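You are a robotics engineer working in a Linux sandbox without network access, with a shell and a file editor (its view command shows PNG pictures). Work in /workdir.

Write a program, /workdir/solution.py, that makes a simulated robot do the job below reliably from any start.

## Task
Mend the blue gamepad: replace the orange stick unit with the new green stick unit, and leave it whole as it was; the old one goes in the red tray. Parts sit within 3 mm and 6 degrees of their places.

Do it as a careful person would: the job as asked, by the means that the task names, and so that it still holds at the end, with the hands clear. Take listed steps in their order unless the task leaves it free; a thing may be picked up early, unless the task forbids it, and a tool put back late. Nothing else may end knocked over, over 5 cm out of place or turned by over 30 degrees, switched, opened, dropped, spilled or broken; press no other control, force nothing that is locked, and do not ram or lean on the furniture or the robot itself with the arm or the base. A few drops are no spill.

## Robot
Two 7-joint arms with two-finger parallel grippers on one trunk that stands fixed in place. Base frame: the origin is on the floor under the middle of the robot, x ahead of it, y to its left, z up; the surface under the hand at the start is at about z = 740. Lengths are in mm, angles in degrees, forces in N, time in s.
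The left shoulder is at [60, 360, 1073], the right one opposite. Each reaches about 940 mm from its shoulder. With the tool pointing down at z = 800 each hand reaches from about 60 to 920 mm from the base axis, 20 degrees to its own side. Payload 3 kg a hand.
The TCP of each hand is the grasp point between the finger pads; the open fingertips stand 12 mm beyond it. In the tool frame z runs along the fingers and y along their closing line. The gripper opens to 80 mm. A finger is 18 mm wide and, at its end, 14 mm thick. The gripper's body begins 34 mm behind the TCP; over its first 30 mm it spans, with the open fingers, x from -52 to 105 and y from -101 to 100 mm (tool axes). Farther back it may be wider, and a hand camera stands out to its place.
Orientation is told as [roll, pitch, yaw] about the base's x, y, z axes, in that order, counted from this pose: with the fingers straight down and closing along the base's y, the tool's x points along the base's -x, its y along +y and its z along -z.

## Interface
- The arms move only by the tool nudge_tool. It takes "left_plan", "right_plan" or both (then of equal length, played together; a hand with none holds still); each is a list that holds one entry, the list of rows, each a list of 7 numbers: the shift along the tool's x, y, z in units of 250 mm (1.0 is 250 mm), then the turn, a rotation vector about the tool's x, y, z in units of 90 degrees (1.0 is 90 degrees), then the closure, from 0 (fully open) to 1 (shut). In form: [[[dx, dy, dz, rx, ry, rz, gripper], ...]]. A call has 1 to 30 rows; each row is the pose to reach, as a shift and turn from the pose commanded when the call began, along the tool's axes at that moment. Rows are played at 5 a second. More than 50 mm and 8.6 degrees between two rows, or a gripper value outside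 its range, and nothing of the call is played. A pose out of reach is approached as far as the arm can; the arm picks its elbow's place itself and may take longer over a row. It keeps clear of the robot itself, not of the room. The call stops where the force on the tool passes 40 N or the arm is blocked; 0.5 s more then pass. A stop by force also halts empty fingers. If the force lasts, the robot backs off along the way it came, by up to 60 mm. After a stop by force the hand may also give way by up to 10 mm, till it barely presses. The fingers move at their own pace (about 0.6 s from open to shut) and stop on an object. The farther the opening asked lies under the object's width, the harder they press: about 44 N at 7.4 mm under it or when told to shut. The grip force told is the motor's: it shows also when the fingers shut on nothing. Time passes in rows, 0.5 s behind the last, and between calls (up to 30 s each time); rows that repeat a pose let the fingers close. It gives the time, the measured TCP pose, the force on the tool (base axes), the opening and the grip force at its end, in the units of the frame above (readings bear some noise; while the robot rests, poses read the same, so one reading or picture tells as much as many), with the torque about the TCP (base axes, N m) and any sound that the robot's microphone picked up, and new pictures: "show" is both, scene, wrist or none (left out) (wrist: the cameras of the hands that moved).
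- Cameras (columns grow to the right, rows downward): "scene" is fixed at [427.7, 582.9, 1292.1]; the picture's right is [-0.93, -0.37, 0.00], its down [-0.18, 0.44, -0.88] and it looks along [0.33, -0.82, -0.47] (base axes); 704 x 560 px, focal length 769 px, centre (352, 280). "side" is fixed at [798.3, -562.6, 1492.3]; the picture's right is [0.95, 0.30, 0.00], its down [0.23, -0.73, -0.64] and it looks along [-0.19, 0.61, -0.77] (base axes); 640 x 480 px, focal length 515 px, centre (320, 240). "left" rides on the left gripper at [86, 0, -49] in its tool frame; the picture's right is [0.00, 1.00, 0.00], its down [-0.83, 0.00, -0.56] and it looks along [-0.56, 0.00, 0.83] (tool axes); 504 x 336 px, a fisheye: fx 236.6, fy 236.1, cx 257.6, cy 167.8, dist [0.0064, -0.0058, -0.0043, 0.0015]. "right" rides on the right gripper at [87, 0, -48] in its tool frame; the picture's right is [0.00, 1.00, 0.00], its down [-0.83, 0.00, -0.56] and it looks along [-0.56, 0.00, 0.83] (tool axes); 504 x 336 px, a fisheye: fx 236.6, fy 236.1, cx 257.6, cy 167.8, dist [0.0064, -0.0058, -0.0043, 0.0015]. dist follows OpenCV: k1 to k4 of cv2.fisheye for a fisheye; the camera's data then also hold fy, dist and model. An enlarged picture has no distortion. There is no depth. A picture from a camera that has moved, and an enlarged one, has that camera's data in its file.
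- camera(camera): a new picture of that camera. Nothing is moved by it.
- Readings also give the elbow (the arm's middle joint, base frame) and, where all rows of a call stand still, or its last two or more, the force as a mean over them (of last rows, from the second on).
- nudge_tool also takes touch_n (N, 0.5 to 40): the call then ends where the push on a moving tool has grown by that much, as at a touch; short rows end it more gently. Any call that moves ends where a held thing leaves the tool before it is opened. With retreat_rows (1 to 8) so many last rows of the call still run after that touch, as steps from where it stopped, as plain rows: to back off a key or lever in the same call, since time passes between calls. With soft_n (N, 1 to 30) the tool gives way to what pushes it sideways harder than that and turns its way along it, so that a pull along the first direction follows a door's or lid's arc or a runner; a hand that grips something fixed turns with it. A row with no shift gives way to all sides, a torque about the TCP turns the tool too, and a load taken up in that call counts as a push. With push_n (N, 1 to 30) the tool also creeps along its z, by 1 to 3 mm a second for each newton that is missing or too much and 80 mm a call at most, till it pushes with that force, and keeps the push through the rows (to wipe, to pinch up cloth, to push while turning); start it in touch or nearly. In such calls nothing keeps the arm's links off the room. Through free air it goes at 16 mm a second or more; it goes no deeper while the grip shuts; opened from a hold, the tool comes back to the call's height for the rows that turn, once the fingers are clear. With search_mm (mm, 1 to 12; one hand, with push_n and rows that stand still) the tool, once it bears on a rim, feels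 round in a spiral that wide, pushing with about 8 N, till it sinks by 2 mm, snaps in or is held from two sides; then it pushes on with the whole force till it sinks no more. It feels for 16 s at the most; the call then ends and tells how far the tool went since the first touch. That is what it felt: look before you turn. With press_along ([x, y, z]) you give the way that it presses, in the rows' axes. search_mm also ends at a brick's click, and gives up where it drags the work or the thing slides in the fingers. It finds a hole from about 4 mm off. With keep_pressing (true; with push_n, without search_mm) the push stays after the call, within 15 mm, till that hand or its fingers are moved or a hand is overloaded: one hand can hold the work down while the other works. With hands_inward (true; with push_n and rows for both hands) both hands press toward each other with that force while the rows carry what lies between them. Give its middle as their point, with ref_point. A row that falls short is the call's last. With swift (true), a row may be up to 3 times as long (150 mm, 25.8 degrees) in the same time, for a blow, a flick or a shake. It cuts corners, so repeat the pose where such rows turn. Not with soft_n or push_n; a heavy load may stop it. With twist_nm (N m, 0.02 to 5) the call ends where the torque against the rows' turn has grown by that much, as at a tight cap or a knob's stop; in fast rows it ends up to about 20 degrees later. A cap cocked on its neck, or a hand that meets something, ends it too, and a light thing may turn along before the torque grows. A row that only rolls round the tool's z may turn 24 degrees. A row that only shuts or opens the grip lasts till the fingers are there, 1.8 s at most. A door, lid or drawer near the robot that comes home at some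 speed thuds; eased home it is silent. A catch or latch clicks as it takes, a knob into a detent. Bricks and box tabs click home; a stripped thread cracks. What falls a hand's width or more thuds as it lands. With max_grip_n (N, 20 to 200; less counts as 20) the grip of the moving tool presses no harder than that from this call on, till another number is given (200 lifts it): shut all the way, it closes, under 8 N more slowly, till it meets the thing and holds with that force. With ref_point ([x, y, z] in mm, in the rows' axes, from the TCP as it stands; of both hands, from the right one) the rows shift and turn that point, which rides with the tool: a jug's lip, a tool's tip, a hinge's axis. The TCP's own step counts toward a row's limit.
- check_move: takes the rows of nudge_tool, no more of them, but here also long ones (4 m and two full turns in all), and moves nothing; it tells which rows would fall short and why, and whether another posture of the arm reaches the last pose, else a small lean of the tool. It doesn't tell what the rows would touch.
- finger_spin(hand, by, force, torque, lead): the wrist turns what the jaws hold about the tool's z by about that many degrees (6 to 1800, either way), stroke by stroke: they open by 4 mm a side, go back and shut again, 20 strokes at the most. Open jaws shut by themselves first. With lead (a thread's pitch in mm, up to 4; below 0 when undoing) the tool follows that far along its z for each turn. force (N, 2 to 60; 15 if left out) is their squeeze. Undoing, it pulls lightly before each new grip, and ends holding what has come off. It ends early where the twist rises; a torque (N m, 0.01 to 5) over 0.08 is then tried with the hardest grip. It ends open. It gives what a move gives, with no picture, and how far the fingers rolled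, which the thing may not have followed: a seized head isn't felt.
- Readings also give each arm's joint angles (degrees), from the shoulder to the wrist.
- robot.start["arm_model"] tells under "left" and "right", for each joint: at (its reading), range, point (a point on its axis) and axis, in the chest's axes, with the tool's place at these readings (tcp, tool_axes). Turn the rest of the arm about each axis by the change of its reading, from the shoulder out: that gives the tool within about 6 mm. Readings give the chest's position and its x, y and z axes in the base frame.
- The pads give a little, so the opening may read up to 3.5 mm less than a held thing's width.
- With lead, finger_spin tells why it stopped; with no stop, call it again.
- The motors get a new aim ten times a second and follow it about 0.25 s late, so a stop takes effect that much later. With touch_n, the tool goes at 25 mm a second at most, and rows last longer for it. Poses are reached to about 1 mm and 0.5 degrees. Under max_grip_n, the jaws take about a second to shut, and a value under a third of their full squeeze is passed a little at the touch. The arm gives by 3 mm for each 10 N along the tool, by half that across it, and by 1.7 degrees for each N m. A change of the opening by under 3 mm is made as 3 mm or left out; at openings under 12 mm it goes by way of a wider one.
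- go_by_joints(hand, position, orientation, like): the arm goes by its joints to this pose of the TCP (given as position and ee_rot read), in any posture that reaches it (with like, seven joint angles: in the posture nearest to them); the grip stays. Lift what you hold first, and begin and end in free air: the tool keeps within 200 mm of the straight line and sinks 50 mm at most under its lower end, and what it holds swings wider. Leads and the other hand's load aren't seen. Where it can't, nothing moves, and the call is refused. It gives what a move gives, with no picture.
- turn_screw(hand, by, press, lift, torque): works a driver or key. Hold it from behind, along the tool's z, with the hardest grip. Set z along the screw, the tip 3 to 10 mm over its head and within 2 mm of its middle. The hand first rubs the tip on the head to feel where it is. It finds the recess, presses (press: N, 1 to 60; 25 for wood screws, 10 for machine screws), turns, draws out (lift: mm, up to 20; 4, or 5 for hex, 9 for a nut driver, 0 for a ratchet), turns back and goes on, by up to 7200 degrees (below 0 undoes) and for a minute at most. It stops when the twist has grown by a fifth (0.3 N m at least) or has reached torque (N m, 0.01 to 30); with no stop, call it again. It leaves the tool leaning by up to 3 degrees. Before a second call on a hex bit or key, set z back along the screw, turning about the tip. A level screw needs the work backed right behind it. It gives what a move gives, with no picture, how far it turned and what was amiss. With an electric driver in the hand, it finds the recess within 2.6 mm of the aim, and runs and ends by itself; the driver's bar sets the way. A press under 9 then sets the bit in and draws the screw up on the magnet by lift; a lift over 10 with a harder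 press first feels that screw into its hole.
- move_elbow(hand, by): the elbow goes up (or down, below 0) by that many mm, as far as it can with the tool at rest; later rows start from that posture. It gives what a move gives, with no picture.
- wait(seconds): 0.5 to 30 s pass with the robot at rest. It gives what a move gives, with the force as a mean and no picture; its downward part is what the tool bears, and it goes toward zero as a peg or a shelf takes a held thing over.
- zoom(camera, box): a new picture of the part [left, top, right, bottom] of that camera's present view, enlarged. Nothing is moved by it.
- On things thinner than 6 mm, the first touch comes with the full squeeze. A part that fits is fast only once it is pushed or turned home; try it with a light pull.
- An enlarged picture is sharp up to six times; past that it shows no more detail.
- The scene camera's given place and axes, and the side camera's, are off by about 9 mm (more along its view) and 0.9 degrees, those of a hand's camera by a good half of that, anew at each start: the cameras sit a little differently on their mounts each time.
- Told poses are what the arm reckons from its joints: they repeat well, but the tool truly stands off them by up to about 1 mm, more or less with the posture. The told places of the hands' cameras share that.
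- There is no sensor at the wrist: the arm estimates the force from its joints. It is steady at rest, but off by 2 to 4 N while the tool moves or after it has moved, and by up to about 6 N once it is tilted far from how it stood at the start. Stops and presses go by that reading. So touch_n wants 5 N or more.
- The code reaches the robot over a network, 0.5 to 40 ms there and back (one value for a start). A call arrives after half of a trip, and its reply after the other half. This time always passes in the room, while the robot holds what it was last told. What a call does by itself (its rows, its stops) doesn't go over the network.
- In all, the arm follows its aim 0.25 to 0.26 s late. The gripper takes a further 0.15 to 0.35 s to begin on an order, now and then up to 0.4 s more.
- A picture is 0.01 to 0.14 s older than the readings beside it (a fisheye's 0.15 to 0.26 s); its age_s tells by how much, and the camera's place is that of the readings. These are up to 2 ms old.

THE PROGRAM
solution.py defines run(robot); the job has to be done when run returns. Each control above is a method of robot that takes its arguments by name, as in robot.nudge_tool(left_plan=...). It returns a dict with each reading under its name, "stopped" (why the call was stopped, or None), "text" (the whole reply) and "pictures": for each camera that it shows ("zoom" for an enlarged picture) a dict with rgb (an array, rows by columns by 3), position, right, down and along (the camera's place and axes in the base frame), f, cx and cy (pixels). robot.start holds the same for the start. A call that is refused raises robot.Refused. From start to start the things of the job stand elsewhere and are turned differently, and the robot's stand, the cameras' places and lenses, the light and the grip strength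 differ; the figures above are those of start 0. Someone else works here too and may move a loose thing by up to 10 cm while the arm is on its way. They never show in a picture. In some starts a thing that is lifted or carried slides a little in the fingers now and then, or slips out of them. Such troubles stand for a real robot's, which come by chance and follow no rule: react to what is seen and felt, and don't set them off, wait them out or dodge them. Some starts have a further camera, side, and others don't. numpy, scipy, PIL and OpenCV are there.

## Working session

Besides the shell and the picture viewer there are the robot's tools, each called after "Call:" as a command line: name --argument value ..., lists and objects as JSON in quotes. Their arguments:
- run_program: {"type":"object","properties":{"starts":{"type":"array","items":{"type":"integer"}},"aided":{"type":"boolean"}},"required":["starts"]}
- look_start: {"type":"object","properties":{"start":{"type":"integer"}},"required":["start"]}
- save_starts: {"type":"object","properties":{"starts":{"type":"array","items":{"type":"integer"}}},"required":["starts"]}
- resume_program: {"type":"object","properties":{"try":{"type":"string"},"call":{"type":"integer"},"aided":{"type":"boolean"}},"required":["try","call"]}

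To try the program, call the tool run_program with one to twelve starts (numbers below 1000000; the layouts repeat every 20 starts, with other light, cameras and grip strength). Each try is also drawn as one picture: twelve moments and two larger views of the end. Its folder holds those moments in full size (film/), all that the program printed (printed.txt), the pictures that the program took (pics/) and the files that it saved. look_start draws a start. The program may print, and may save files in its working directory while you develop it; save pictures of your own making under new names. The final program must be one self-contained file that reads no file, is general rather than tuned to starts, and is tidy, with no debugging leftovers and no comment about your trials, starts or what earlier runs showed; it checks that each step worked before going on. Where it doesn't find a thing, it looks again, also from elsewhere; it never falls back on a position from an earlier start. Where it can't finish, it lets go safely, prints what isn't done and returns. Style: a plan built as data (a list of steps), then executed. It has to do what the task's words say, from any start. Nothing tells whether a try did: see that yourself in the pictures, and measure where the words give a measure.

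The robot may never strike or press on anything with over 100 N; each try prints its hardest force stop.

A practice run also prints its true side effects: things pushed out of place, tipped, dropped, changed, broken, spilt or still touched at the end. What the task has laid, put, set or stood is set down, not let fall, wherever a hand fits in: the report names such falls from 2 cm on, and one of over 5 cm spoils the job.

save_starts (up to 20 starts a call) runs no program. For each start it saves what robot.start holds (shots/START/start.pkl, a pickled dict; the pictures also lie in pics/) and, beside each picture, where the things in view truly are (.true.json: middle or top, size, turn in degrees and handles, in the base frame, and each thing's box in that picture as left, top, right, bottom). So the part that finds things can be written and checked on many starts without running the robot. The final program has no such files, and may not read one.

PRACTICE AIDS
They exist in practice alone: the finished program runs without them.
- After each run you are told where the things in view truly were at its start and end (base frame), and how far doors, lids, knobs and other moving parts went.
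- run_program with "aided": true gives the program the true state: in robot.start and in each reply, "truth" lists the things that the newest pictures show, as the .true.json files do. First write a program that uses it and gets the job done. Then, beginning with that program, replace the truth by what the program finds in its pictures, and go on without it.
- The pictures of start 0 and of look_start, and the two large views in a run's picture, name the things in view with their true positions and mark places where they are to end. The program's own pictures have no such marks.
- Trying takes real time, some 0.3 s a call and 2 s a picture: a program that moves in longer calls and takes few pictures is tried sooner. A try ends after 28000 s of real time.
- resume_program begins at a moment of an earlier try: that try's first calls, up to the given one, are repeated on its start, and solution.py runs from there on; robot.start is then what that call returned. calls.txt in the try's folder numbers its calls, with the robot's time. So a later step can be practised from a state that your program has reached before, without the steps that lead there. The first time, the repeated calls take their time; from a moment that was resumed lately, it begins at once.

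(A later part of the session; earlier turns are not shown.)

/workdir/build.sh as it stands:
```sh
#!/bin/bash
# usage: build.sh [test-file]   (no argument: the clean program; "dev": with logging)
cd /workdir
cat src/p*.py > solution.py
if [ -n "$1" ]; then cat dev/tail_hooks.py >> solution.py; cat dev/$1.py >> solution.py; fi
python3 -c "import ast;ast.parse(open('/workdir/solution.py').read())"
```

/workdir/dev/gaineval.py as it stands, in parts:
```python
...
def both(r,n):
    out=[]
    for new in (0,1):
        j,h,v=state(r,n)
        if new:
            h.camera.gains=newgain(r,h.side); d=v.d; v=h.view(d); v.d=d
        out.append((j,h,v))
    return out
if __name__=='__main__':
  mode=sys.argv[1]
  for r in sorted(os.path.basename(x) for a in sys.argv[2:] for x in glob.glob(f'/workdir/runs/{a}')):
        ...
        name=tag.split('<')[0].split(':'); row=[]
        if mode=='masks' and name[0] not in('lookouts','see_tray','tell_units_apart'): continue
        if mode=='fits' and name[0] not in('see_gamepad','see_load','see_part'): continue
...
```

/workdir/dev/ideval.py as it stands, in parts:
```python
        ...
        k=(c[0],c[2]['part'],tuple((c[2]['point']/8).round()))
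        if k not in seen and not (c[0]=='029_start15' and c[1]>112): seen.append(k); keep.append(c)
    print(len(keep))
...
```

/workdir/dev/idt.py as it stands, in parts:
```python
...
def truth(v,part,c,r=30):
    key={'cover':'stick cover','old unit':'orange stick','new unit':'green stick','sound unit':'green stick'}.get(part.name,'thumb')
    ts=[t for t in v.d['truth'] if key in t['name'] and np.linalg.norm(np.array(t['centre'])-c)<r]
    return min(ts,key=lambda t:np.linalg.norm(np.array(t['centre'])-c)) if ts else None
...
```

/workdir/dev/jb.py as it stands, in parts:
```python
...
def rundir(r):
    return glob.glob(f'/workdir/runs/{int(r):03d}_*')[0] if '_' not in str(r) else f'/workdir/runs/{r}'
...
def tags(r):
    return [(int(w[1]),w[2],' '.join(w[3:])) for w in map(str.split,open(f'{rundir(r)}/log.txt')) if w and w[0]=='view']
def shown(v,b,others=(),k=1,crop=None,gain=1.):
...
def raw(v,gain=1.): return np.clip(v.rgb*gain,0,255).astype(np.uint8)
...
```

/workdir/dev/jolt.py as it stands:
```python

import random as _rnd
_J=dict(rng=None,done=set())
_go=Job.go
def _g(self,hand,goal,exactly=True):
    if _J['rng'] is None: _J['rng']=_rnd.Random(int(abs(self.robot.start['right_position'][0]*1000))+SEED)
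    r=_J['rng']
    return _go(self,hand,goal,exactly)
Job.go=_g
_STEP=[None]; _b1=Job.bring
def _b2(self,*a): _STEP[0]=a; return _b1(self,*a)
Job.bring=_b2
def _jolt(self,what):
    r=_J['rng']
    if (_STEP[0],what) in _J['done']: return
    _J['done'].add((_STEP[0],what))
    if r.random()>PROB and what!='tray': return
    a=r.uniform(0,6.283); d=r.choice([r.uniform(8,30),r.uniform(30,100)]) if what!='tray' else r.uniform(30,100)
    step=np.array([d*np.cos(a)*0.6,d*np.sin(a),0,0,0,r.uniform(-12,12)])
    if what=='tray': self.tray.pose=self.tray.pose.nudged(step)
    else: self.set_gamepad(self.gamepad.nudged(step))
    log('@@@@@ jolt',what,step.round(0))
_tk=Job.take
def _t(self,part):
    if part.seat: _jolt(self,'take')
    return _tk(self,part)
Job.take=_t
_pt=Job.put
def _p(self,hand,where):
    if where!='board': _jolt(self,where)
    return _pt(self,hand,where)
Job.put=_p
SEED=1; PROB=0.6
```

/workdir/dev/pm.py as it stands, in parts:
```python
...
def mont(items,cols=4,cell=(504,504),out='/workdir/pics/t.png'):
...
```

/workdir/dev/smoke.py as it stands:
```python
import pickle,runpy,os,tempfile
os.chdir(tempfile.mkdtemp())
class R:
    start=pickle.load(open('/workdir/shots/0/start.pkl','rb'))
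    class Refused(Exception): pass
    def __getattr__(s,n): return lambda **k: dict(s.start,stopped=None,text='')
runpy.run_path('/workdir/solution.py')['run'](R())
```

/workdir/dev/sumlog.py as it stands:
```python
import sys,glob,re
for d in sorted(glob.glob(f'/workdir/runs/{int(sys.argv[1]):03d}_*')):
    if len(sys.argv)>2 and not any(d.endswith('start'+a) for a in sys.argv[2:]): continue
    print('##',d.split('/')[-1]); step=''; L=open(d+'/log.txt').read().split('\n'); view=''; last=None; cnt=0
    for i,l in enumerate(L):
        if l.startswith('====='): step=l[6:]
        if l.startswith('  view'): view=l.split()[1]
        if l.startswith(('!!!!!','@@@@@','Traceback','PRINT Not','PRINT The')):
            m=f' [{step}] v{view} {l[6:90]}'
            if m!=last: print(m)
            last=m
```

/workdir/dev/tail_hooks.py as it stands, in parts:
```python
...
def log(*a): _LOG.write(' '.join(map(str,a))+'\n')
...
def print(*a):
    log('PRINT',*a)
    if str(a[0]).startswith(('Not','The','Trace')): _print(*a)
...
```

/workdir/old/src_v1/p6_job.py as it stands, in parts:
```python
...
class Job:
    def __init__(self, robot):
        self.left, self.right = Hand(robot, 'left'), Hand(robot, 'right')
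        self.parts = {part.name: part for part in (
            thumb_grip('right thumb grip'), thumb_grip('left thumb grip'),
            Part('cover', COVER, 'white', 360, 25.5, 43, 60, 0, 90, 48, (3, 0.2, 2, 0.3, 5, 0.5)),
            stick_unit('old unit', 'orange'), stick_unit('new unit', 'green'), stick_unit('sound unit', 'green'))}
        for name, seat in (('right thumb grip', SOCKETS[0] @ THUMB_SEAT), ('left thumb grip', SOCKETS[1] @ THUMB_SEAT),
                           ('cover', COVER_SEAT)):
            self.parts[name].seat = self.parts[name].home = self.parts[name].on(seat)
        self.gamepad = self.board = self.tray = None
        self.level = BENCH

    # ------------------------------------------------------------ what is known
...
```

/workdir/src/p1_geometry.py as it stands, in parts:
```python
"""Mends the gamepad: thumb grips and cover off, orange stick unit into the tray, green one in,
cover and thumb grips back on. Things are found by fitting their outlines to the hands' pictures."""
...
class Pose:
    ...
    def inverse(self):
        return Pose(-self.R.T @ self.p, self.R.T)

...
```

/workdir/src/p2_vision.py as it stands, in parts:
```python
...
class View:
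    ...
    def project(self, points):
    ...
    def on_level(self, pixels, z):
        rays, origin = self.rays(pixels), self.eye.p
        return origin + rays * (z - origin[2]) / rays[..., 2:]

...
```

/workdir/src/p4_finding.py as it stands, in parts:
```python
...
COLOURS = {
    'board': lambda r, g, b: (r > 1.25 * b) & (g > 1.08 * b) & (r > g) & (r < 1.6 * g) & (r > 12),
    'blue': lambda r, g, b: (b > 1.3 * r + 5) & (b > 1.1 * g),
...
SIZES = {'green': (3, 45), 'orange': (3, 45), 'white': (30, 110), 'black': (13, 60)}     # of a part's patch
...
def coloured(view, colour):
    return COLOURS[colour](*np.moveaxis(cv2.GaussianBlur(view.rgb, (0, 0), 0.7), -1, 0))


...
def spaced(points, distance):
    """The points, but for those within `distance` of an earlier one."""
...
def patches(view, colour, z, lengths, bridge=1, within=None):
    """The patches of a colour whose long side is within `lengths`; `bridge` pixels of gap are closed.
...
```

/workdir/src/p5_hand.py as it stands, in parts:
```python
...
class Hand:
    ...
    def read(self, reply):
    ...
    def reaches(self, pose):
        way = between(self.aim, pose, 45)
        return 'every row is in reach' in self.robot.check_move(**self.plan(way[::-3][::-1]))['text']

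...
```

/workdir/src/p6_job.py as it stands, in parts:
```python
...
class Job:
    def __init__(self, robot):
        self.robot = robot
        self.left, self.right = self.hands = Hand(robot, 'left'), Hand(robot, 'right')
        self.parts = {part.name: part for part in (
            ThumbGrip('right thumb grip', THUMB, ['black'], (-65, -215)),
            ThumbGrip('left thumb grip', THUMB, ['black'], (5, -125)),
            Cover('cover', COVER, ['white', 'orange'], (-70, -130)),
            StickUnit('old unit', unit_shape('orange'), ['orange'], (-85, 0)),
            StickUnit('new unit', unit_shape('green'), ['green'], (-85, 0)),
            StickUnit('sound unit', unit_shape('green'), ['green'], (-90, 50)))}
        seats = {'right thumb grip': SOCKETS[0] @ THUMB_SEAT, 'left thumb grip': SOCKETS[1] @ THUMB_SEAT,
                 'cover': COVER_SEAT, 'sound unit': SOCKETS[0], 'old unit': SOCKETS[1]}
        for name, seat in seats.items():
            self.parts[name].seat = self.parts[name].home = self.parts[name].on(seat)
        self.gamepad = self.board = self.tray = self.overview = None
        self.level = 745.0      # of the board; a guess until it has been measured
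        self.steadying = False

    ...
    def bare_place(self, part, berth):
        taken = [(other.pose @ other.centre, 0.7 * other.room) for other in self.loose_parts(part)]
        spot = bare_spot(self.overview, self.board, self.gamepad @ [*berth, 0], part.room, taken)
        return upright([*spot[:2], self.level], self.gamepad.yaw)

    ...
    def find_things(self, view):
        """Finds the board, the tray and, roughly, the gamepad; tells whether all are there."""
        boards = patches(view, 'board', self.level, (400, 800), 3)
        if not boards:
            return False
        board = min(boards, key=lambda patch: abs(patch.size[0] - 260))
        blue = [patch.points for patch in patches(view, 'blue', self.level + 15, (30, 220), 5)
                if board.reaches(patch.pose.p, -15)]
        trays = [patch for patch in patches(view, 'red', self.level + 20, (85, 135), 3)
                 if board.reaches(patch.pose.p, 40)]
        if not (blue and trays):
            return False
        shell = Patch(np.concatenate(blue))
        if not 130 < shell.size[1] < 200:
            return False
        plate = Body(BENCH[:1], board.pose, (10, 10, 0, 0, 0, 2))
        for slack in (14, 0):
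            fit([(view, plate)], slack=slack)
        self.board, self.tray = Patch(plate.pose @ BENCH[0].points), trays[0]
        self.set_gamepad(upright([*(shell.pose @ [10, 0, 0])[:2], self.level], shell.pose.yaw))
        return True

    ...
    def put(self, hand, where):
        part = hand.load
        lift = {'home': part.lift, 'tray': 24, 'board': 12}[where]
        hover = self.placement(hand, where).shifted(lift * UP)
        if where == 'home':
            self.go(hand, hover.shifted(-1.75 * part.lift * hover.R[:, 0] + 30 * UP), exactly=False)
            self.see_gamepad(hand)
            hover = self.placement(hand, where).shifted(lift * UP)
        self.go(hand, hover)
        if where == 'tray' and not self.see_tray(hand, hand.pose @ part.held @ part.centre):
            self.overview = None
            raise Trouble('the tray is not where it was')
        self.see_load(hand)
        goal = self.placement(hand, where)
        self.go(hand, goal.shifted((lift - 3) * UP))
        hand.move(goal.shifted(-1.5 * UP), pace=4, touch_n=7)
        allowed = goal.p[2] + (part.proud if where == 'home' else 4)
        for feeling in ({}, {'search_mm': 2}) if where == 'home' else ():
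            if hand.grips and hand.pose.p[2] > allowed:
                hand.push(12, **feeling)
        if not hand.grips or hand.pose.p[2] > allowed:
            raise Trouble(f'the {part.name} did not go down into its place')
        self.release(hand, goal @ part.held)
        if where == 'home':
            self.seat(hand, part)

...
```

```bash
cd /workdir && (OMP_NUM_THREADS=1 timeout 550 python3 dev/gaineval.py fits '030_start4[0-4]' > /tmp/a.txt 2>&1 & OMP_NUM_THREADS=1 timeout 550 python3 dev/gaineval.py fits '030_start4[5-9]' > /tmp/b.txt 2>&1; wait; cat /tmp/a.txt /tmp/b.txt)
```

```text
030_start40 see_gamepad [0.88 0.87] dmax 0.11 worst -0.02 | see_part [0.98 0.98] dmax 0.20 worst -0.01 | see_load [0.9  0.89] dmax 0.18 worst -0.09
030_start41 see_gamepad [0.85 0.84] dmax 0.06 worst -0.03 | see_part [0.95 0.95] dmax 0.12 worst 0.00 | see_load [0.86 0.86] dmax 0.15 worst -0.02
030_start42 see_gamepad [0.88 0.88] dmax 0.05 worst -0.01 | see_part [0.95 0.95] dmax 0.08 worst -0.01 | see_load [0.9  0.89] dmax 0.13 worst -0.05
030_start43 see_gamepad [0.88 0.88] dmax 0.03 worst -0.01 | see_part [0.94 0.94] dmax 0.08 worst -0.01 | see_load [0.9  0.89] dmax 0.12 worst -0.07
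030_start44 see_gamepad [0.86 0.86] dmax 0.02 worst -0.01 | see_part [0.97 0.97] dmax 0.09 worst -0.02 | see_load [0.89 0.89] dmax 0.10 worst -0.02
030_start45 see_gamepad [0.86 0.86] dmax 0.02 worst -0.01 | see_part [0.98 0.98] dmax 0.20 worst 0.00 | see_load [0.89 0.89] dmax 0.19 worst -0.02
030_start46 see_gamepad [0.87 0.87] dmax 0.06 worst -0.01 | see_part [0.96 0.96] dmax 0.07 worst -0.01 | see_load [0.89 0.89] dmax 0.22 worst -0.07
030_start47 see_gamepad [0.88 0.87] dmax 0.04 worst -0.02 | see_part [0.97 0.97] dmax 0.39 worst -0.01 | see_load [0.91 0.91] dmax 0.14 worst -0.03
030_start48 see_gamepad [0.89 0.89] dmax 0.02 worst -0.01 | see_part [0.97 0.98] dmax 0.04 worst 0.00 | see_load [0.91 0.91] dmax 0.22 worst -0.00
030_start49 see_gamepad [0.87 0.86] dmax 0.03 worst -0.01 | see_part [0.98 0.98] dmax 0.12 worst -0.01 | see_load [0.94 0.94] dmax 0.07 worst -0.03
```

```bash
cd /workdir && cat > /tmp/t.py <<'EOF'
exec(open('/workdir/dev/gaineval.py').read().split("if __name__=='__main__':\n  mode")[0])
ims=[]
for r in ['029_start0','029_start12','029_start15','029_start3','030_start44','031_start18','031_start31']:
    seen=0
    for n,side,tag in tags(r):
        if not tag.startswith('lookouts'): continue
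        j,h,v=both(r,n)[1]
        if not j.find_things(v) and seen<2:
            seen+=1
            boards = patches(v, 'board', j.level, (200, 2800), 3)
            print(r,n,side,[(b.pose.p.round(),b.size.round()) for b in boards],'blue',[p.size.round() for p in patches(v, 'blue', j.level + 15, (30, 420), 5) if boards and boards[0].reaches(p.pose.p,-15)],'red',[(p.size.round()) for p in patches(v, 'red', j.level + 20, (60, 235), 3)])
            im=raw(v).copy(); m=coloured(v,'board'); im[m]=(im[m]*0.5+[0,120,0]).astype(np.uint8); m=coloured(v,'red'); im[m]=[255,0,255]; m=coloured(v,'blue'); im[m]=[0,255,255]
            ims.append((f'{r}/{n}',im))
mont(ims,4,(400,270))
EOF
python3 /tmp/t.py; cat dev/pm.py | head -20
```

```text
029_start0 28 right [(array([ 714., -584.,  746.]), array([203., 247.])), (array([771., -29., 746.]), array([404., 611.]))] blue [array([216., 219.])] red [array([ 96., 100.])]
029_start0 42 right [(array([ 748., -509.,  746.]), array([ 72., 291.])), (array([782., -47., 746.]), array([427., 611.]))] blue [] red [array([ 94., 111.])]
029_start12 132 right [(array([ 700., -696.,  746.]), array([ 83., 210.])), (array([ 652., -562.,  746.]), array([ 86., 260.])), (array([742., -89., 746.]), array([448., 615.]))] blue [array([25., 82.])] red [array([ 97., 108.])]
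029_start12 188 right [(array([ 714., -556.,  746.]), array([ 76., 260.])), (array([ 751., -110.,  746.]), array([469., 615.]))] blue [] red [array([ 95., 124.])]
029_start15 78 right [(array([ 692., -520.,  746.]), array([206., 300.])), (array([650.,   2., 746.]), array([263., 603.]))] blue [array([ 26., 105.]), array([18., 45.]), array([ 82., 239.])] red [array([ 72., 138.])]
029_start15 129 right [(array([ 729., -600.,  746.]), array([ 86., 232.])), (array([625., 558., 746.]), array([ 58., 232.])), (array([ 692., -469.,  746.]), array([ 86., 306.])), (array([651.,   2., 746.]), array([264., 605.]))] blue [array([23., 71.])] red [array([ 74., 143.])]
029_start3 19 right [(array([ 774., -598.,  746.]), array([ 92., 230.])), (array([804.,  -6., 746.]), array([477., 609.]))] blue [array([23., 33.])] red [array([ 98., 113.])]
030_start44 58 right [(array([ 715., -635.,  747.]), array([200., 249.])), (array([ 757., -111.,  747.]), array([379., 660.]))] blue [array([217., 219.])] red [array([ 97., 102.])]
031_start18 37 right [(array([ 997., -514.,  747.]), array([ 94., 211.])), (array([733., 488., 747.]), array([ 48., 221.])), (array([ 771., -576.,  747.]), array([188., 266.])), (array([859., -39., 747.]), array([483., 595.]))] blue [] red [array([101., 103.])]
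031_start18 108 right [(array([ 809., -650.,  747.]), array([ 89., 217.])), (array([ 790., -519.,  747.]), array([ 81., 298.])), (array([818., -51., 747.]), array([414., 616.]))] blue [array([25., 73.])] red [array([103., 116.])]
031_start31 50 right [(array([ 744., -417.,  747.]), array([ 76., 303.])), (array([794.,  46., 747.]), array([455., 613.]))] blue [] red [array([102., 115.])]
031_start31 79 right [(array([ 930., -297.,  747.]), array([ 69., 241.])), (array([ 716., -481.,  747.]), array([199., 249.])), (array([711.,  29., 747.]), array([515., 558.]))] blue [] red [array([100., 101.]), array([ 55., 115.])]
import sys,pickle,numpy as np
from PIL import Image, ImageDraw
def mont(items,cols=4,cell=(504,504),out='/workdir/pics/t.png'):
    rows=(len(items)+cols-1)//cols
    im=Image.new('RGB',(cell[0]*cols,cell[1]*rows))
    for i,it in enumerate(items):
        name=''
        if isinstance(it,tuple): name,it=it
        if isinstance(it,str):
            name=name or it.replace('runs/','').replace('pics/','')
            try: it=pickle.load(open(it,'rb'))['rgb'] if it.endswith('.pkl') else np.array(Image.open(it).convert('RGB'))
            except Exception: continue
        a=Image.fromarray(np.asarray(it)); s=min(cell[0]/a.width,cell[1]/a.height); a=a.resize((int(a.width*s),int(a.height*s)),Image.LANCZOS)
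        ImageDraw.Draw(a).text((3,3),name,fill=(255,255,0))
        im.paste(a,((i%cols)*cell[0],(i//cols)*cell[1]))
    im.save(out)
if __name__=='__main__':
    c=sys.argv[2].split('x'); mont(sys.argv[3:],int(sys.argv[1]),(int(c[0]),int(c[-1])))
```

View /workdir/pics/t.png

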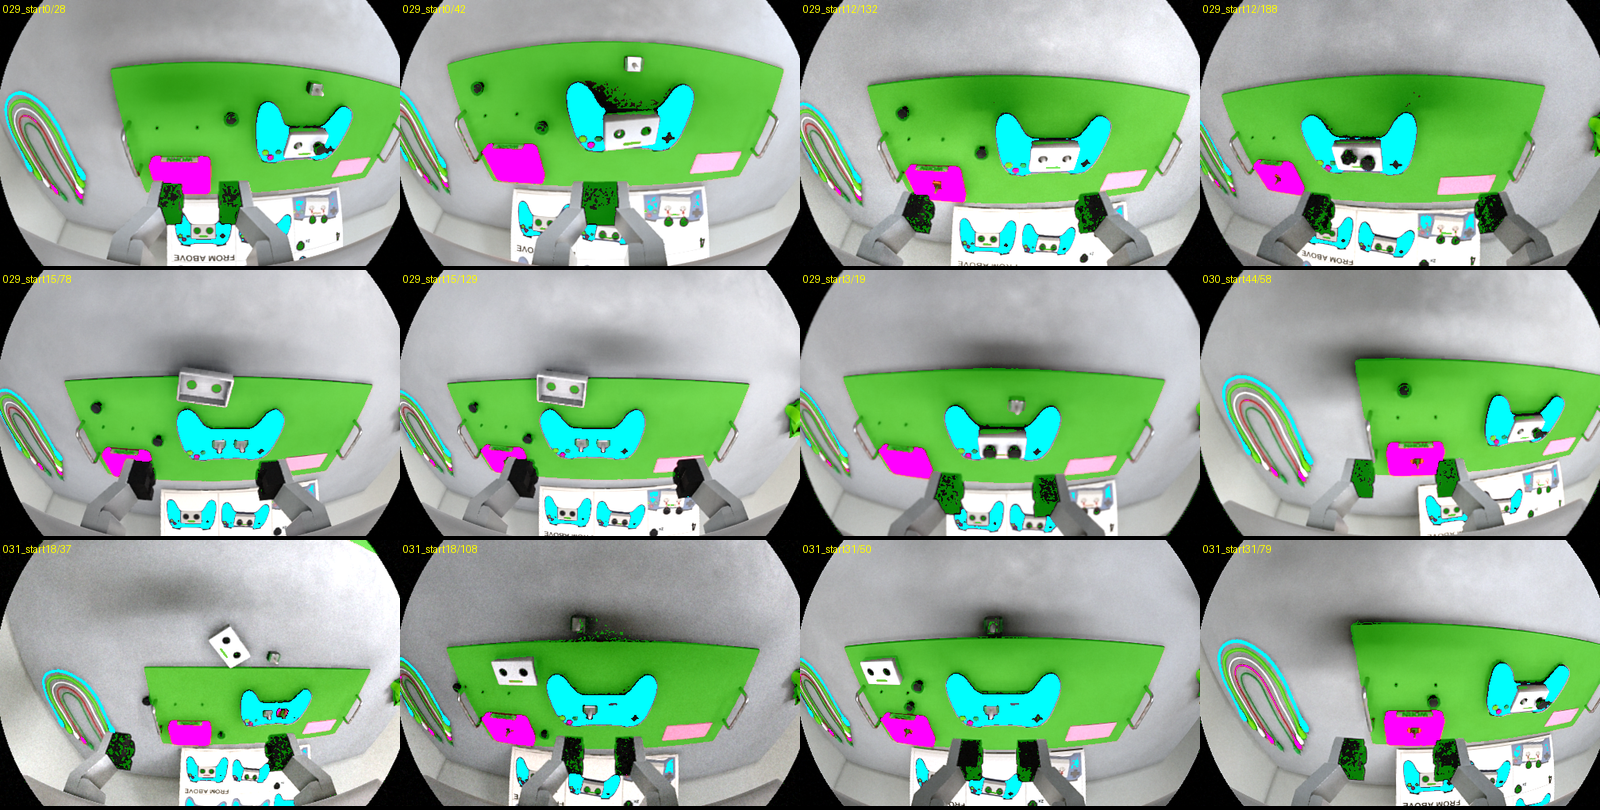

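```bash
cd /workdir && cat > /tmp/t.py <<'EOF'
exec(open('/workdir/dev/gaineval.py').read().split("if __name__=='__main__':\n  mode")[0])
for r in sorted(os.path.basename(x) for x in glob.glob('/workdir/runs/03[0-2]_*')+glob.glob('/workdir/runs/029_*')):
    L=[n for n,side,tag in tags(r) if tag.startswith('lookouts')]
    out=[]
    for n in (L[0],L[-1]):
        j,h,v=both(r,n)[1]
        rgb=cv2.GaussianBlur(v.rgb,(0,0),.7); m=coloured(v,'board')
        pad=np.zeros(m.shape,np.uint8)
        for s in v.hand.solids:
            if s.tint: cv2.fillConvexPoly(pad,cv2.convexHull(v.project(v.tool@s.points).astype(np.int32)),1)
        pad=cv2.erode(pad,np.ones((9,9)))>0
        if not j.board: j.find_things(v)
        pix=np.moveaxis(np.indices(m.shape)[::-1],0,-1); on=j.board.reaches(v.on_level(pix,j.level),-8)&m&~cv2.dilate(pad.astype(np.uint8),np.ones((25,25))).astype(bool)
        out.append(f"pad {np.percentile(rgb[pad][:,0],[50,90]).round()} board {np.percentile(rgb[on][:,0],[.5,2,10,50]).round()}")
    print(r,' || '.join(out))
EOF
python3 /tmp/t.py
```

```text
029_start0 pad [ 34. 211.] board [ 41.  61. 118. 187.] || pad [24. 28.] board [ 21.  61. 106. 175.]
029_start12 pad [17. 30.] board [ 43.  72. 126. 167.] || pad [15. 23.] board [ 49. 102. 191. 228.]
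029_start15 pad [25. 36.] board [ 75.  94. 132. 173.] || pad [24. 36.] board [ 63. 109. 173. 211.]
029_start3 pad [ 27. 167.] board [ 38.  57.  95. 158.] || pad [21. 31.] board [ 33.  55.  89. 155.]
030_start40 pad [ 20. 181.] board [ 33.  56. 101. 177.] || pad [19. 27.] board [ 33.  89. 137. 177.]
030_start41 pad [17. 33.] board [ 62.  85. 114. 174.] || pad [18. 31.] board [ 73.  97. 141. 182.]
030_start42 pad [ 19. 174.] board [ 60.  90. 111. 166.] || pad [17. 24.] board [ 36.  61.  89. 153.]
030_start43 pad [ 15. 126.] board [ 36.  57. 105. 175.] || pad [12. 20.] board [ 18.  43. 130. 173.]
030_start44 pad [ 18. 146.] board [ 33.  52. 105. 175.] || pad [20. 26.] board [ 33.  86. 134. 212.]
030_start45 pad [ 29. 216.] board [ 73. 103. 149. 197.] || pad [22. 35.] board [ 65.  97. 154. 198.]
030_start46 pad [17. 37.] board [ 37.  77. 113. 172.] || pad [17. 27.] board [ 28.  90. 144. 188.]
030_start47 pad [ 21. 136.] board [ 54.  73. 117. 154.] || pad [18. 27.] board [ 54.  73. 109. 143.]
030_start48 pad [ 31. 175.] board [ 70.  91. 127. 189.] || pad [18. 27.] board [ 73.  95. 138. 182.]
030_start49 pad [ 22. 179.] board [ 81. 125. 164. 204.] || pad [25. 37.] board [ 76. 108. 147. 181.]
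031_start18 pad [ 24. 174.] board [ 61.  97. 147. 191.] || pad [16. 27.] board [ 44.  80. 126. 172.]
031_start2 pad [ 23. 120.] board [ 70.  91. 108. 159.] || pad [14. 22.] board [ 41.  72. 113. 166.]
031_start31 pad [13. 80.] board [ 48.  73. 105. 169.] || pad [16. 26.] board [ 42.  82. 133. 200.]
031_start8 pad [26. 49.] board [ 62.  85. 128. 195.] || pad [19. 27.] board [ 33.  66.  97. 158.]
032_start11 pad [ 20. 180.] board [ 57.  81. 112. 172.] || pad [12. 15.] board [ 57.  87. 118. 196.]
032_start4 pad [ 30. 111.] board [ 57.  73. 119. 177.] || pad [29. 37.] board [ 36.  75. 132. 170.]
032_start5 pad [ 27. 240.] board [ 70.  89. 123. 161.] || pad [12. 18.] board [ 46. 102. 161. 198.]
032_start6 pad [ 24. 134.] board [ 53.  70. 103. 158.] || pad [20. 27.] board [ 44.  75. 106. 149.]
```

```bash
cd /workdir && python3 - <<'EOF'
def sub(path, old, new):
    s=open(path).read(); assert s.count(old)==1,(path,old,s.count(old)); open(path,'w').write(s.replace(old,new))
sub('src/p4_finding.py',"(r < 1.6 * g) & (r > 12)","(r < 1.6 * g) & (r > 42)")
sub('src/p6_job.py',
"""        boards = patches(view, 'board', self.level, (400, 800), 3)
        if not boards:
            return False
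        board = min(boards, key=lambda patch: abs(patch.size[0] - 260))
""",
"""        boards = [patch for patch in patches(view, 'board', self.level, (480, 720), 3) if 220 < patch.size[0] < 320]
        if not boards:
            return False
        board = boards[0]
""")
EOF
python3 dev/gaineval.py masks '03[0-2]_*' '029_*' | cut -d'|' -f1 | sed 's/\[[01],\([01]\)\],\?/\1/g'; cat > /tmp/t.py <<'EOF'
exec(open('/workdir/dev/gaineval.py').read().split("if __name__=='__main__':\n  mode")[0])
for r in sorted(os.path.basename(x) for x in glob.glob('/workdir/runs/0[23]*_*')):
    if not os.path.exists(f'{rundir(r)}/v001.pkl') or int(r[:3])<25: continue
    try: j,h,v=both(r,1)[1]
    except Exception as e: continue
    ok=j.find_things(v); b=patches(v,'board',j.level,(400,800),3)
    j.overview=v
    print(r,ok,[p.size.round() for p in b],'tray',j.tray.size.round(),*[(j.gamepad.inverse()@j.bare_place(p,p.berth).p)[:2].round() for p in list(j.parts.values())[:5] if p.name!='old unit'])
EOF
python3 /tmp/t.py
```

```text
029_start0 lookouts [11111111] 
029_start12 lookouts [111111111111111111111111111111] 
029_start15 lookouts [11011110111110111110111110111110111110] 
029_start3 lookouts [111111111] 
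030_start40 lookouts [11] 
030_start41 lookouts [11] 
030_start42 lookouts [111] 
030_start43 lookouts [111] 
030_start44 lookouts [111] 
030_start45 lookouts [111] 
030_start46 lookouts [11] 
030_start47 lookouts [11] 
030_start48 lookouts [11] 
030_start49 lookouts [11] 
031_start18 lookouts [111111111111] 
031_start2 lookouts [111111] 
031_start31 lookouts [111111] 
031_start8 lookouts [11111111] 
032_start11 lookouts [111111] 
032_start4 lookouts [1111111] 
032_start5 lookouts [11111111111111111111111111111111111111111111] 
032_start6 lookouts [11111] 
025_start22 True [array([257., 579.])] tray [88. 99.] [ -65. -214.] [   6. -124.] [ -70. -130.] [-84.  -0.]
025_start29 True [array([256., 566.])] tray [ 90. 101.] [ -65. -215.] [   4. -124.] [ -68. -131.] [-85.  -1.]
026_start10 True [array([262., 585.])] tray [ 92. 106.] [ -64. -215.] [   6. -125.] [ -70. -131.] [-85.  -1.]
026_start22 True [array([257., 579.])] tray [ 88. 100.] [ -66. -216.] [   6. -126.] [ -68. -130.] [-85.  -0.]
026_start9 True [array([267., 590.])] tray [ 96. 104.] [ -65. -216.] [   4. -125.] [ -70. -130.] [-85.  -0.]
027_start0 True [array([256., 584.])] tray [ 88. 110.] [ -64. -215.] [   6. -125.] [ -70. -131.] [-86.   1.]
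027_start1 True [array([256., 572.])] tray [ 85. 116.] [ -65. -215.] [   5. -124.] [ -69. -139.] [-85.  -1.]
027_start3 True [array([271., 608.])] tray [ 94. 110.] [ -65. -215.] [   5. -125.] [ -71. -131.] [-85.   1.]
027_start7 True [array([257., 578.])] tray [ 87. 115.] [ -64. -214.] [   6. -124.] [ -70. -134.] [-86.  -0.]
028_start0 True [array([256., 586.])] tray [ 88. 110.] [ -64. -214.] [   5. -126.] [ -69. -130.] [-86.  -0.]
029_start0 True [array([257., 585.])] tray [ 87. 110.] [ -65. -216.] [   6. -126.] [ -70. -130.] [-86.   0.]
029_start12 True [array([265., 601.])] tray [ 89. 117.] [ -66. -215.] [   4. -125.] [ -72. -135.] [-86.  -1.]
029_start15 True [array([276., 581.])] tray [ 87. 107.] [ -65. -216.] [   5. -125.] [ -69. -132.] [-86.   0.]
029_start3 True [array([271., 610.])] tray [ 94. 110.] [ -65. -215.] [   5. -125.] [ -69. -133.] [-85.   1.]
030_start40 True [array([262., 593.])] tray [ 90. 112.] [ -64. -215.] [   5. -125.] [ -71. -131.] [-85.   1.]
030_start41 True [array([264., 587.])] tray [ 88. 121.] [ -66. -214.] [   6. -128.] [ -72. -140.] [-85.  -0.]
030_start42 True [array([261., 592.])] tray [ 90. 101.] [ -65. -216.] [   5. -125.] [ -69. -130.] [-86.   0.]
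030_start43 True [array([260., 580.])] tray [ 90. 104.] [ -66. -216.] [   4. -126.] [ -70. -130.] [-86.   0.]
030_start44 True [array([260., 582.])] tray [ 89. 114.] [ -66. -215.] [   6. -125.] [ -68. -131.] [-85.   1.]
030_start45 True [array([254., 571.])] tray [ 85. 105.] [ -64. -215.] [   6. -125.] [ -68. -129.] [-84.   1.]
030_start46 True [array([261., 594.])] tray [ 89. 105.] [ -64. -214.] [   4. -124.] [ -70. -130.] [-85.  -0.]
030_start47 True [array([258., 581.])] tray [ 89. 118.] [ -66. -215.] [   6. -125.] [ -70. -135.] [-84.  -1.]
030_start48 True [array([256., 573.])] tray [ 86. 102.] [ -64. -215.] [   4. -125.] [ -70. -129.] [-85.  -1.]
030_start49 True [array([258., 586.])] tray [ 94. 102.] [ -65. -215.] [   4. -125.] [ -68. -129.] [-85.   1.]
031_start18 True [array([261., 586.])] tray [ 95. 113.] [ -66. -215.] [   5. -125.] [ -69. -131.] [-85.  -0.]
031_start2 True [array([264., 591.])] tray [ 91. 102.] [ -64. -215.] [   5. -124.] [ -69. -129.] [-84.   1.]
031_start31 True [array([264., 602.])] tray [ 92. 105.] [ -65. -215.] [   5. -124.] [ -73. -133.] [-85.  -1.]
031_start8 True [array([264., 593.])] tray [ 91. 107.] [ -66. -215.] [   5. -125.] [ -69. -131.] [-85.  -1.]
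032_start11 True [array([253., 572.])] tray [ 87. 100.] [ -65. -214.] [   5. -125.] [ -69. -130.] [-84.  -0.]
032_start4 True [array([263., 589.])] tray [ 89. 116.] [ -65. -215.] [   4. -126.] [ -72. -133.] [-85.   1.]
032_start5 True [array([269., 606.])] tray [ 92. 109.] [ -65. -215.] [   4. -124.] [ -72. -133.] [-84.  -1.]
032_start6 True [array([256., 576.])] tray [ 88. 104.] [ -64. -214.] [   5. -126.] [ -69. -130.] [-86.  -1.]
```

```bash
cd /workdir && cat > /tmp/t.py <<'EOF'
exec(open('/workdir/dev/gaineval.py').read().split("if __name__=='__main__':\n  mode")[0])
tot=collections.defaultdict(lambda:np.zeros((2,3)))
KEY={'green':'green stick','orange':'orange stick','white':'cover','black':'thumb'}
for r in sorted(os.path.basename(x) for x in glob.glob('/workdir/runs/03[12]_*')+glob.glob('/workdir/runs/02[6-9]_*')):
    if not os.path.exists(f'{rundir(r)}/log.txt'): continue
    L=[n for n,side,tag in tags(r) if tag.startswith('lookouts')][1:14]
    for n in L:
        B=both(r,n)
        if not B[0][0].board: continue
        for k,(j,h,v) in enumerate(B):
            for colour,key in KEY.items():
                pts=[p.pose.p for p in patches(v,colour,j.level+10,SIZES[colour],5,j.board if colour=='white' else None)]
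                pts=[p for p in pts if j.board.reaches(p,120) and (j.board.pose.inverse()@p)[0]<160]
                tot[colour][k,2]+=len(spaced(pts,14))
                for t in v.d['truth'] or []:
                    if key in t['name'] and 'centre' in t and t['centre'][2]<768:
                        tot[colour][k,1]+=1; tot[colour][k,0]+=any(np.linalg.norm(p[:2]-t['centre'][:2])<25 for p in pts)
for c,t in tot.items(): print(c,t.tolist())
EOF
python3 /tmp/t.py
```

```text
green [[90.0, 93.0, 404.0], [89.0, 93.0, 421.0]]
orange [[43.0, 43.0, 282.0], [43.0, 43.0, 346.0]]
white [[48.0, 63.0, 538.0], [53.0, 63.0, 483.0]]
black [[168.0, 174.0, 1185.0], [168.0, 174.0, 1134.0]]
```

```bash
cd /workdir && python3 - <<'EOF'
def sub(path, old, new):
    s=open(path).read(); assert s.count(old)==1,(path,old,s.count(old)); open(path,'w').write(s.replace(old,new))
sub('src/p6_job.py',
"""        if not hand.grips or hand.pose.p[2] > allowed:
            raise Trouble""",
"""        if not hand.grips or hand.pose.p[2] > allowed:
            if hand.grips and where != 'home':
                self.overview = None
            raise Trouble""")
sub('src/p6_job.py',
"""        self.gamepad = self.board = self.tray = self.overview = None
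""",
"""        self.gamepad = self.board = self.tray = None
        self.overview = None    # a wide picture of the bench; without one, the bench is surveyed anew
""")
sub('dev/jolt.py',"step=np.array([d*np.cos(a)*0.6,d*np.sin(a),0,0,0,r.uniform(-12,12)])","step=np.array([d*np.cos(a)*0.6,d*np.sin(a),0,0,0,r.uniform(-12,12)])\n    if what=='tray': step[1]=abs(step[1])")
EOF
./build.sh jolt && python3 dev/smoke.py 2>&1 | tail -3 | cut -c1-100
```

```text
Not done: stand the green unit ready; take off the right thumb grip; take off the left thumb grip; t
```

Call:
run_program --starts '[5,6,11,13]' --aided true

```text
start 5: the program ran to its end; ended at 405 s after 362 calls; force stops 0; side effects: none; picture: runs/033_start5/film.png
truly, at the start (base frame, mm): green stick unit middle [660.0, 113.0, 761.0], turned -145.0 degrees; black thumb grip middle [626.0, 18.0, 787.0], turned -90.0 degrees; black thumb grip middle [626.0, -17.0, 787.0], turned -90.0 degrees; stick cover middle [629.0, 0.0, 771.0], turned -90.0 degrees; mend tray top [710.0, -195.0, 750.0], turned -90.0 degrees; blue gamepad middle [622.0, 0.0, 760.0], turned -90.0 degrees; brown work board middle [650.0, 0.0, 762.0], turned -90.0 degrees; red tray middle [710.0, -195.0, 757.0], turned -90.0 degrees; yellow cloth middle [599.0, 552.0, 763.0], its own corners [[597.0, 558.0, 741.0], [569.0, 457.0, 741.0], [581.0, 527.0, 800.0], [620.0, 670.0, 741.0]], 22% lying open
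truly, at the end (base frame, mm): green stick unit middle [625.0, 16.0, 772.0], turned -90.0 degrees; black thumb grip middle [625.0, 16.0, 787.0], turned -90.0 degrees; black thumb grip middle [625.0, -19.0, 787.0], turned -94.0 degrees; stick cover middle [628.0, -1.0, 771.0], turned -90.0 degrees; orange stick unit middle [707.0, -193.0, 765.0], turned -90.0 degrees; mend tray top [710.0, -195.0, 750.0], turned -90.0 degrees; yellow cloth middle [599.0, 552.0, 763.0], its own corners [[597.0, 558.0, 741.0], [569.0, 457.0, 741.0], [581.0, 527.0, 800.0], [620.0, 670.0, 741.0]], 22% lying open; blue patch lead middle [604.0, -528.0, 742.0]; yellow patch lead middle [629.0, -528.0, 742.0]; white patch lead middle [654.0, -528.0, 742.0]; red patch lead middle [681.0, -528.0, 742.0]; green patch lead middle [708.0, -528.0, 742.0]; blue jack plug middle [738.0, -426.0, 746.0], turned -90.0 degrees; yellow jack plug middle [766.0, -444.0, 746.0], turned -90.0 degrees; white jack plug middle [794.0, -462.0, 746.0], turned -90.0 degrees; red tray middle [710.0, -195.0, 757.0], turned -90.0 degrees
The gamepad is mended.

start 6: the program ran to its end; ended at 1234 s after 877 calls; force stops 0; side effects: none; picture: runs/033_start6/film.png
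truly, at the start (base frame, mm): green stick unit middle [777.0, 193.0, 761.0], turned 45.0 degrees; black thumb grip middle [626.0, 68.0, 787.0], turned -90.0 degrees; black thumb grip middle [626.0, 33.0, 787.0], turned -90.0 degrees; stick cover middle [629.0, 50.0, 771.0], turned -90.0 degrees; mend tray top [710.0, -145.0, 750.0], turned -90.0 degrees; red tray middle [710.0, -145.0, 757.0], turned -90.0 degrees; blue gamepad middle [622.0, 50.0, 760.0], turned -90.0 degrees; brown work board middle [650.0, 50.0, 762.0], turned -90.0 degrees; yellow cloth middle [599.0, 601.0, 763.0], its own corners [[598.0, 608.0, 741.0], [569.0, 507.0, 741.0], [582.0, 577.0, 800.0], [620.0, 719.0, 741.0]], 22% lying open
truly, at the end (base frame, mm): green stick unit middle [545.0, 51.0, 761.0], turned 90.0 degrees; green stick unit middle [626.0, 32.0, 772.0], turned -90.0 degrees; black thumb grip middle [634.0, -76.0, 754.0], turned -90.0 degrees; black thumb grip middle [564.0, -166.0, 754.0], turned -90.0 degrees; stick cover middle [561.0, -82.0, 755.0], turned -90.0 degrees; orange stick unit middle [667.0, -52.0, 761.0], turned -77.0 degrees; mend tray top [710.0, -145.0, 750.0], turned -90.0 degrees; blue patch lead middle [603.0, -478.0, 742.0]; yellow patch lead middle [628.0, -478.0, 742.0]; white patch lead middle [654.0, -478.0, 742.0]; yellow cloth middle [599.0, 601.0, 763.0], its own corners [[598.0, 608.0, 741.0], [569.0, 507.0, 741.0], [582.0, 577.0, 800.0], [620.0, 719.0, 741.0]], 22% lying open; red patch lead middle [681.0, -478.0, 742.0]; green patch lead middle [708.0, -478.0, 742.0]; blue jack plug middle [738.0, -376.0, 746.0], turned -90.0 degrees; yellow jack plug middle [766.0, -394.0, 746.0], turned -90.0 degrees; blue jack plug middle [738.0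, -580.0, 746.0], turned -90.0 degrees
Not done: put the orange unit in the tray; fit the green unit; check the other unit; snap the cover on; put on the left thumb grip; put on the right thumb grip; check the left thumb grip; check the tray; take the hands away

start 11: the program ran to its end; ended at 536 s after 470 calls; force stops 0; side effects: none; picture: runs/033_start11/film.png
truly, at the start (base frame, mm): green stick unit middle [727.0, 182.0, 761.0], turned -130.0 degrees; black thumb grip middle [676.0, 68.0, 787.0], turned -90.0 degrees; black thumb grip middle [676.0, 33.0, 787.0], turned -90.0 degrees; stick cover middle [679.0, 50.0, 771.0], turned -90.0 degrees; mend tray top [760.0, -145.0, 750.0], turned -90.0 degrees; red tray middle [760.0, -145.0, 757.0], turned -90.0 degrees; blue gamepad middle [672.0, 50.0, 760.0], turned -90.0 degrees; brown work board middle [700.0, 50.0, 762.0], turned -90.0 degrees; blue jack plug middle [788.0, -376.0, 746.0], turned -90.0 degrees; blue patch lead middle [654.0, -478.0, 742.0]; yellow patch lead middle [679.0, -478.0, 742.0]
truly, at the end (base frame, mm): green stick unit middle [677.0, 67.0, 772.0], turned -90.0 degrees; black thumb grip middle [677.0, 67.0, 787.0], turned -98.0 degrees; black thumb grip middle [676.0, 32.0, 787.0], turned -69.0 degrees; stick cover middle [679.0, 50.0, 771.0], turned -90.0 degrees; orange stick unit middle [758.0, -142.0, 765.0], turned -89.0 degrees; mend tray top [760.0, -145.0, 750.0], turned -90.0 degrees; blue patch lead middle [654.0, -478.0, 742.0]; yellow patch lead middle [679.0, -478.0, 742.0]; yellow cloth middle [649.0, 602.0, 763.0], its own corners [[647.0, 608.0, 741.0], [619.0, 507.0, 741.0], [631.0, 577.0, 800.0], [670.0, 720.0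, 741.0]], 22% lying open; white patch lead middle [704.0, -478.0, 742.0]; red patch lead middle [731.0, -478.0, 742.0]; green patch lead middle [758.0, -478.0, 742.0]; blue jack plug middle [788.0, -376.0, 746.0], turned -90.0 degrees; yellow jack plug middle [816.0, -394.0, 746.0], turned -90.0 degrees; blue jack plug middle [788.0, -580.0, 746.0], turned -90.0 degrees; yellow jack plug middle [816.0, -562.0, 746.0], turned -90.0 degrees
The gamepad is mended.

start 13: the program ran to its end; ended at 447 s after 393 calls; force stops 0; side effects: none; picture: runs/033_start13/film.png
truly, at the start (base frame, mm): green stick unit middle [706.0, 32.0, 761.0], turned 75.0 degrees; black thumb grip middle [626.0, -32.0, 787.0], turned -90.0 degrees; black thumb grip middle [626.0, -67.0, 787.0], turned -90.0 degrees; stick cover middle [629.0, -50.0, 771.0], turned -90.0 degrees; mend tray top [710.0, -245.0, 750.0], turned -90.0 degrees; blue gamepad middle [622.0, -50.0, 760.0], turned -90.0 degrees; brown work board middle [650.0, -50.0, 762.0], turned -90.0 degrees; red tray middle [710.0, -245.0, 757.0], turned -90.0 degrees; blue gamepad leaflet middle [896.0, -31.0, 873.0], turned -90.0 degrees
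truly, at the end (base frame, mm): green stick unit middle [631.0, -15.0, 772.0], turned 88.0 degrees; black thumb grip middle [630.0, -15.0, 787.0], turned -88.0 degrees; black thumb grip middle [630.0, -50.0, 787.0], turned -90.0 degrees; stick cover middle [633.0, -33.0, 771.0], turned -92.0 degrees; orange stick unit middle [708.0, -242.0, 765.0], turned -90.0 degrees; mend tray top [710.0, -245.0, 750.0], turned -90.0 degrees; yellow cloth middle [599.0, 502.0, 763.0], its own corners [[597.0, 508.0, 741.0], [569.0, 407.0, 741.0], [582.0, 477.0, 800.0], [620.0, 620.0, 741.0]], 22% lying open; blue patch lead middle [604.0, -578.0, 742.0]; yellow patch lead middle [629.0, -578.0, 742.0]; white patch lead middle [654.0, -578.0, 742.0]; red patch lead middle [681.0, -578.0, 742.0]; blue jack plug middle [738.0, -476.0, 746.0], turned -90.0 degrees; green patch lead middle [708.0, -578.0, 742.0]; red tray middle [710.0, -245.0, 757.0], turned -90.0 degrees; yellow jack plug middle [766.0, -494.0, 746.0], turned -90.0 degrees; white jack plug middle [795.0, -512.0, 746.0], turned -90.0 degrees
The gamepad is mended.
```

```bash
cd /workdir && python3 dev/sumlog.py 33
```

```text
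## 033_start11
 [right thumb grip board] v17 jolt take [ -3. -29.   0.   0.   0.   4.]
 [right thumb grip board] v18 the gamepad is not where it was
 [left thumb grip board] v24 jolt take [  1. -22.   0.   0.   0.  11.]
 [left thumb grip board] v25 the gamepad is not where it was
 [cover board] v31 jolt take [48. -2.  0.  0.  0.  3.]
 [cover board] v32 the gamepad is not where it was
 [old unit tray] v41 jolt take [-56.  35.   0.   0.   0.  -5.]
 [old unit tray] v42 the gamepad is not where it was
 [old unit tray] v46 jolt tray [44. 27.  0.  0.  0. -4.]
 [old unit tray] v48 the old unit did not go down into its place
 [cover home] v61 jolt home [-40.  -8.   0.   0.   0.   4.]
 [cover home] v62 the gamepad is not where it was
 [right thumb grip home] v75 the fingers did not shut on the right thumb grip
 [right thumb grip home] v81 jolt home [-39. -14.   0.   0.   0.  10.]
 [right thumb grip home] v82 the gamepad is not where it was
 [old unit tray] v90 The gamepad is mended.
## 033_start13
 [left thumb grip board] v18 jolt take [-6. 24.  0.  0.  0. 12.]
 [left thumb grip board] v19 the gamepad is not where it was
 [cover board] v25 jolt take [ 6. 12.  0.  0.  0.  1.]
 [old unit tray] v34 jolt tray [-22.  36.   0.   0.   0.  -3.]
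 [old unit tray] v35 the tray is not where it was
 [new unit home] v42 jolt home [15.  2.  0.  0.  0.  6.]
 [new unit home] v43 the gamepad is not where it was
 [cover home] v51 jolt home [ 44. -18.   0.   0.   0.   3.]
 [cover home] v52 the gamepad is not where it was
 [left thumb grip home] v60 jolt home [46. 33.  0.  0.  0. -3.]
 [left thumb grip home] v61 the gamepad is not where it was
 [old unit tray] v75 The gamepad is mended.
## 033_start5
 [old unit tray] v29 jolt take [-2.  9.  0.  0.  0. -0.]
 [old unit tray] v30 the gamepad is not where it was
 [old unit tray] v34 jolt tray [23. 83.  0.  0.  0.  4.]
 [old unit tray] v35 the tray is not where it was
 [right thumb grip home] v60 jolt home [-17.   4.   0.   0.   0.   4.]
 [right thumb grip home] v61 the gamepad is not where it was
 [old unit tray] v69 The gamepad is mended.
## 033_start6
 [right thumb grip board] v18 jolt take [-30.  76.   0.   0.   0.   8.]
 [right thumb grip board] v19 the gamepad is not where it was
 [cover board] v29 jolt take [15. 16.  0.  0.  0. -4.]
 [cover board] v30 the gamepad is not where it was
 [old unit tray] v39 jolt take [ 37. -15.   0.   0.   0.  -8.]
 [old unit tray] v40 the gamepad is not where it was
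 [old unit tray] v44 jolt tray [-31.  77.   0.   0.   0.  10.]
 [old unit tray] v45 the tray is not where it was
 [old unit tray] v45 the right hand did not get where it was sent
 [old unit tray] v84 the old unit is nowhere to be seen
 [old unit tray] v127 the old unit is nowhere to be seen
 [old unit tray] v171 the old unit is nowhere to be seen
 [old unit tray] v219 the old unit is nowhere to be seen
 [old unit tray] v263 the old unit is nowhere to be seen
 [old unit tray] v263 the right hand did not get where it was sent
 [old unit tray] v263 Not done: put the orange unit in the tray; fit the green unit; check the other unit;
```

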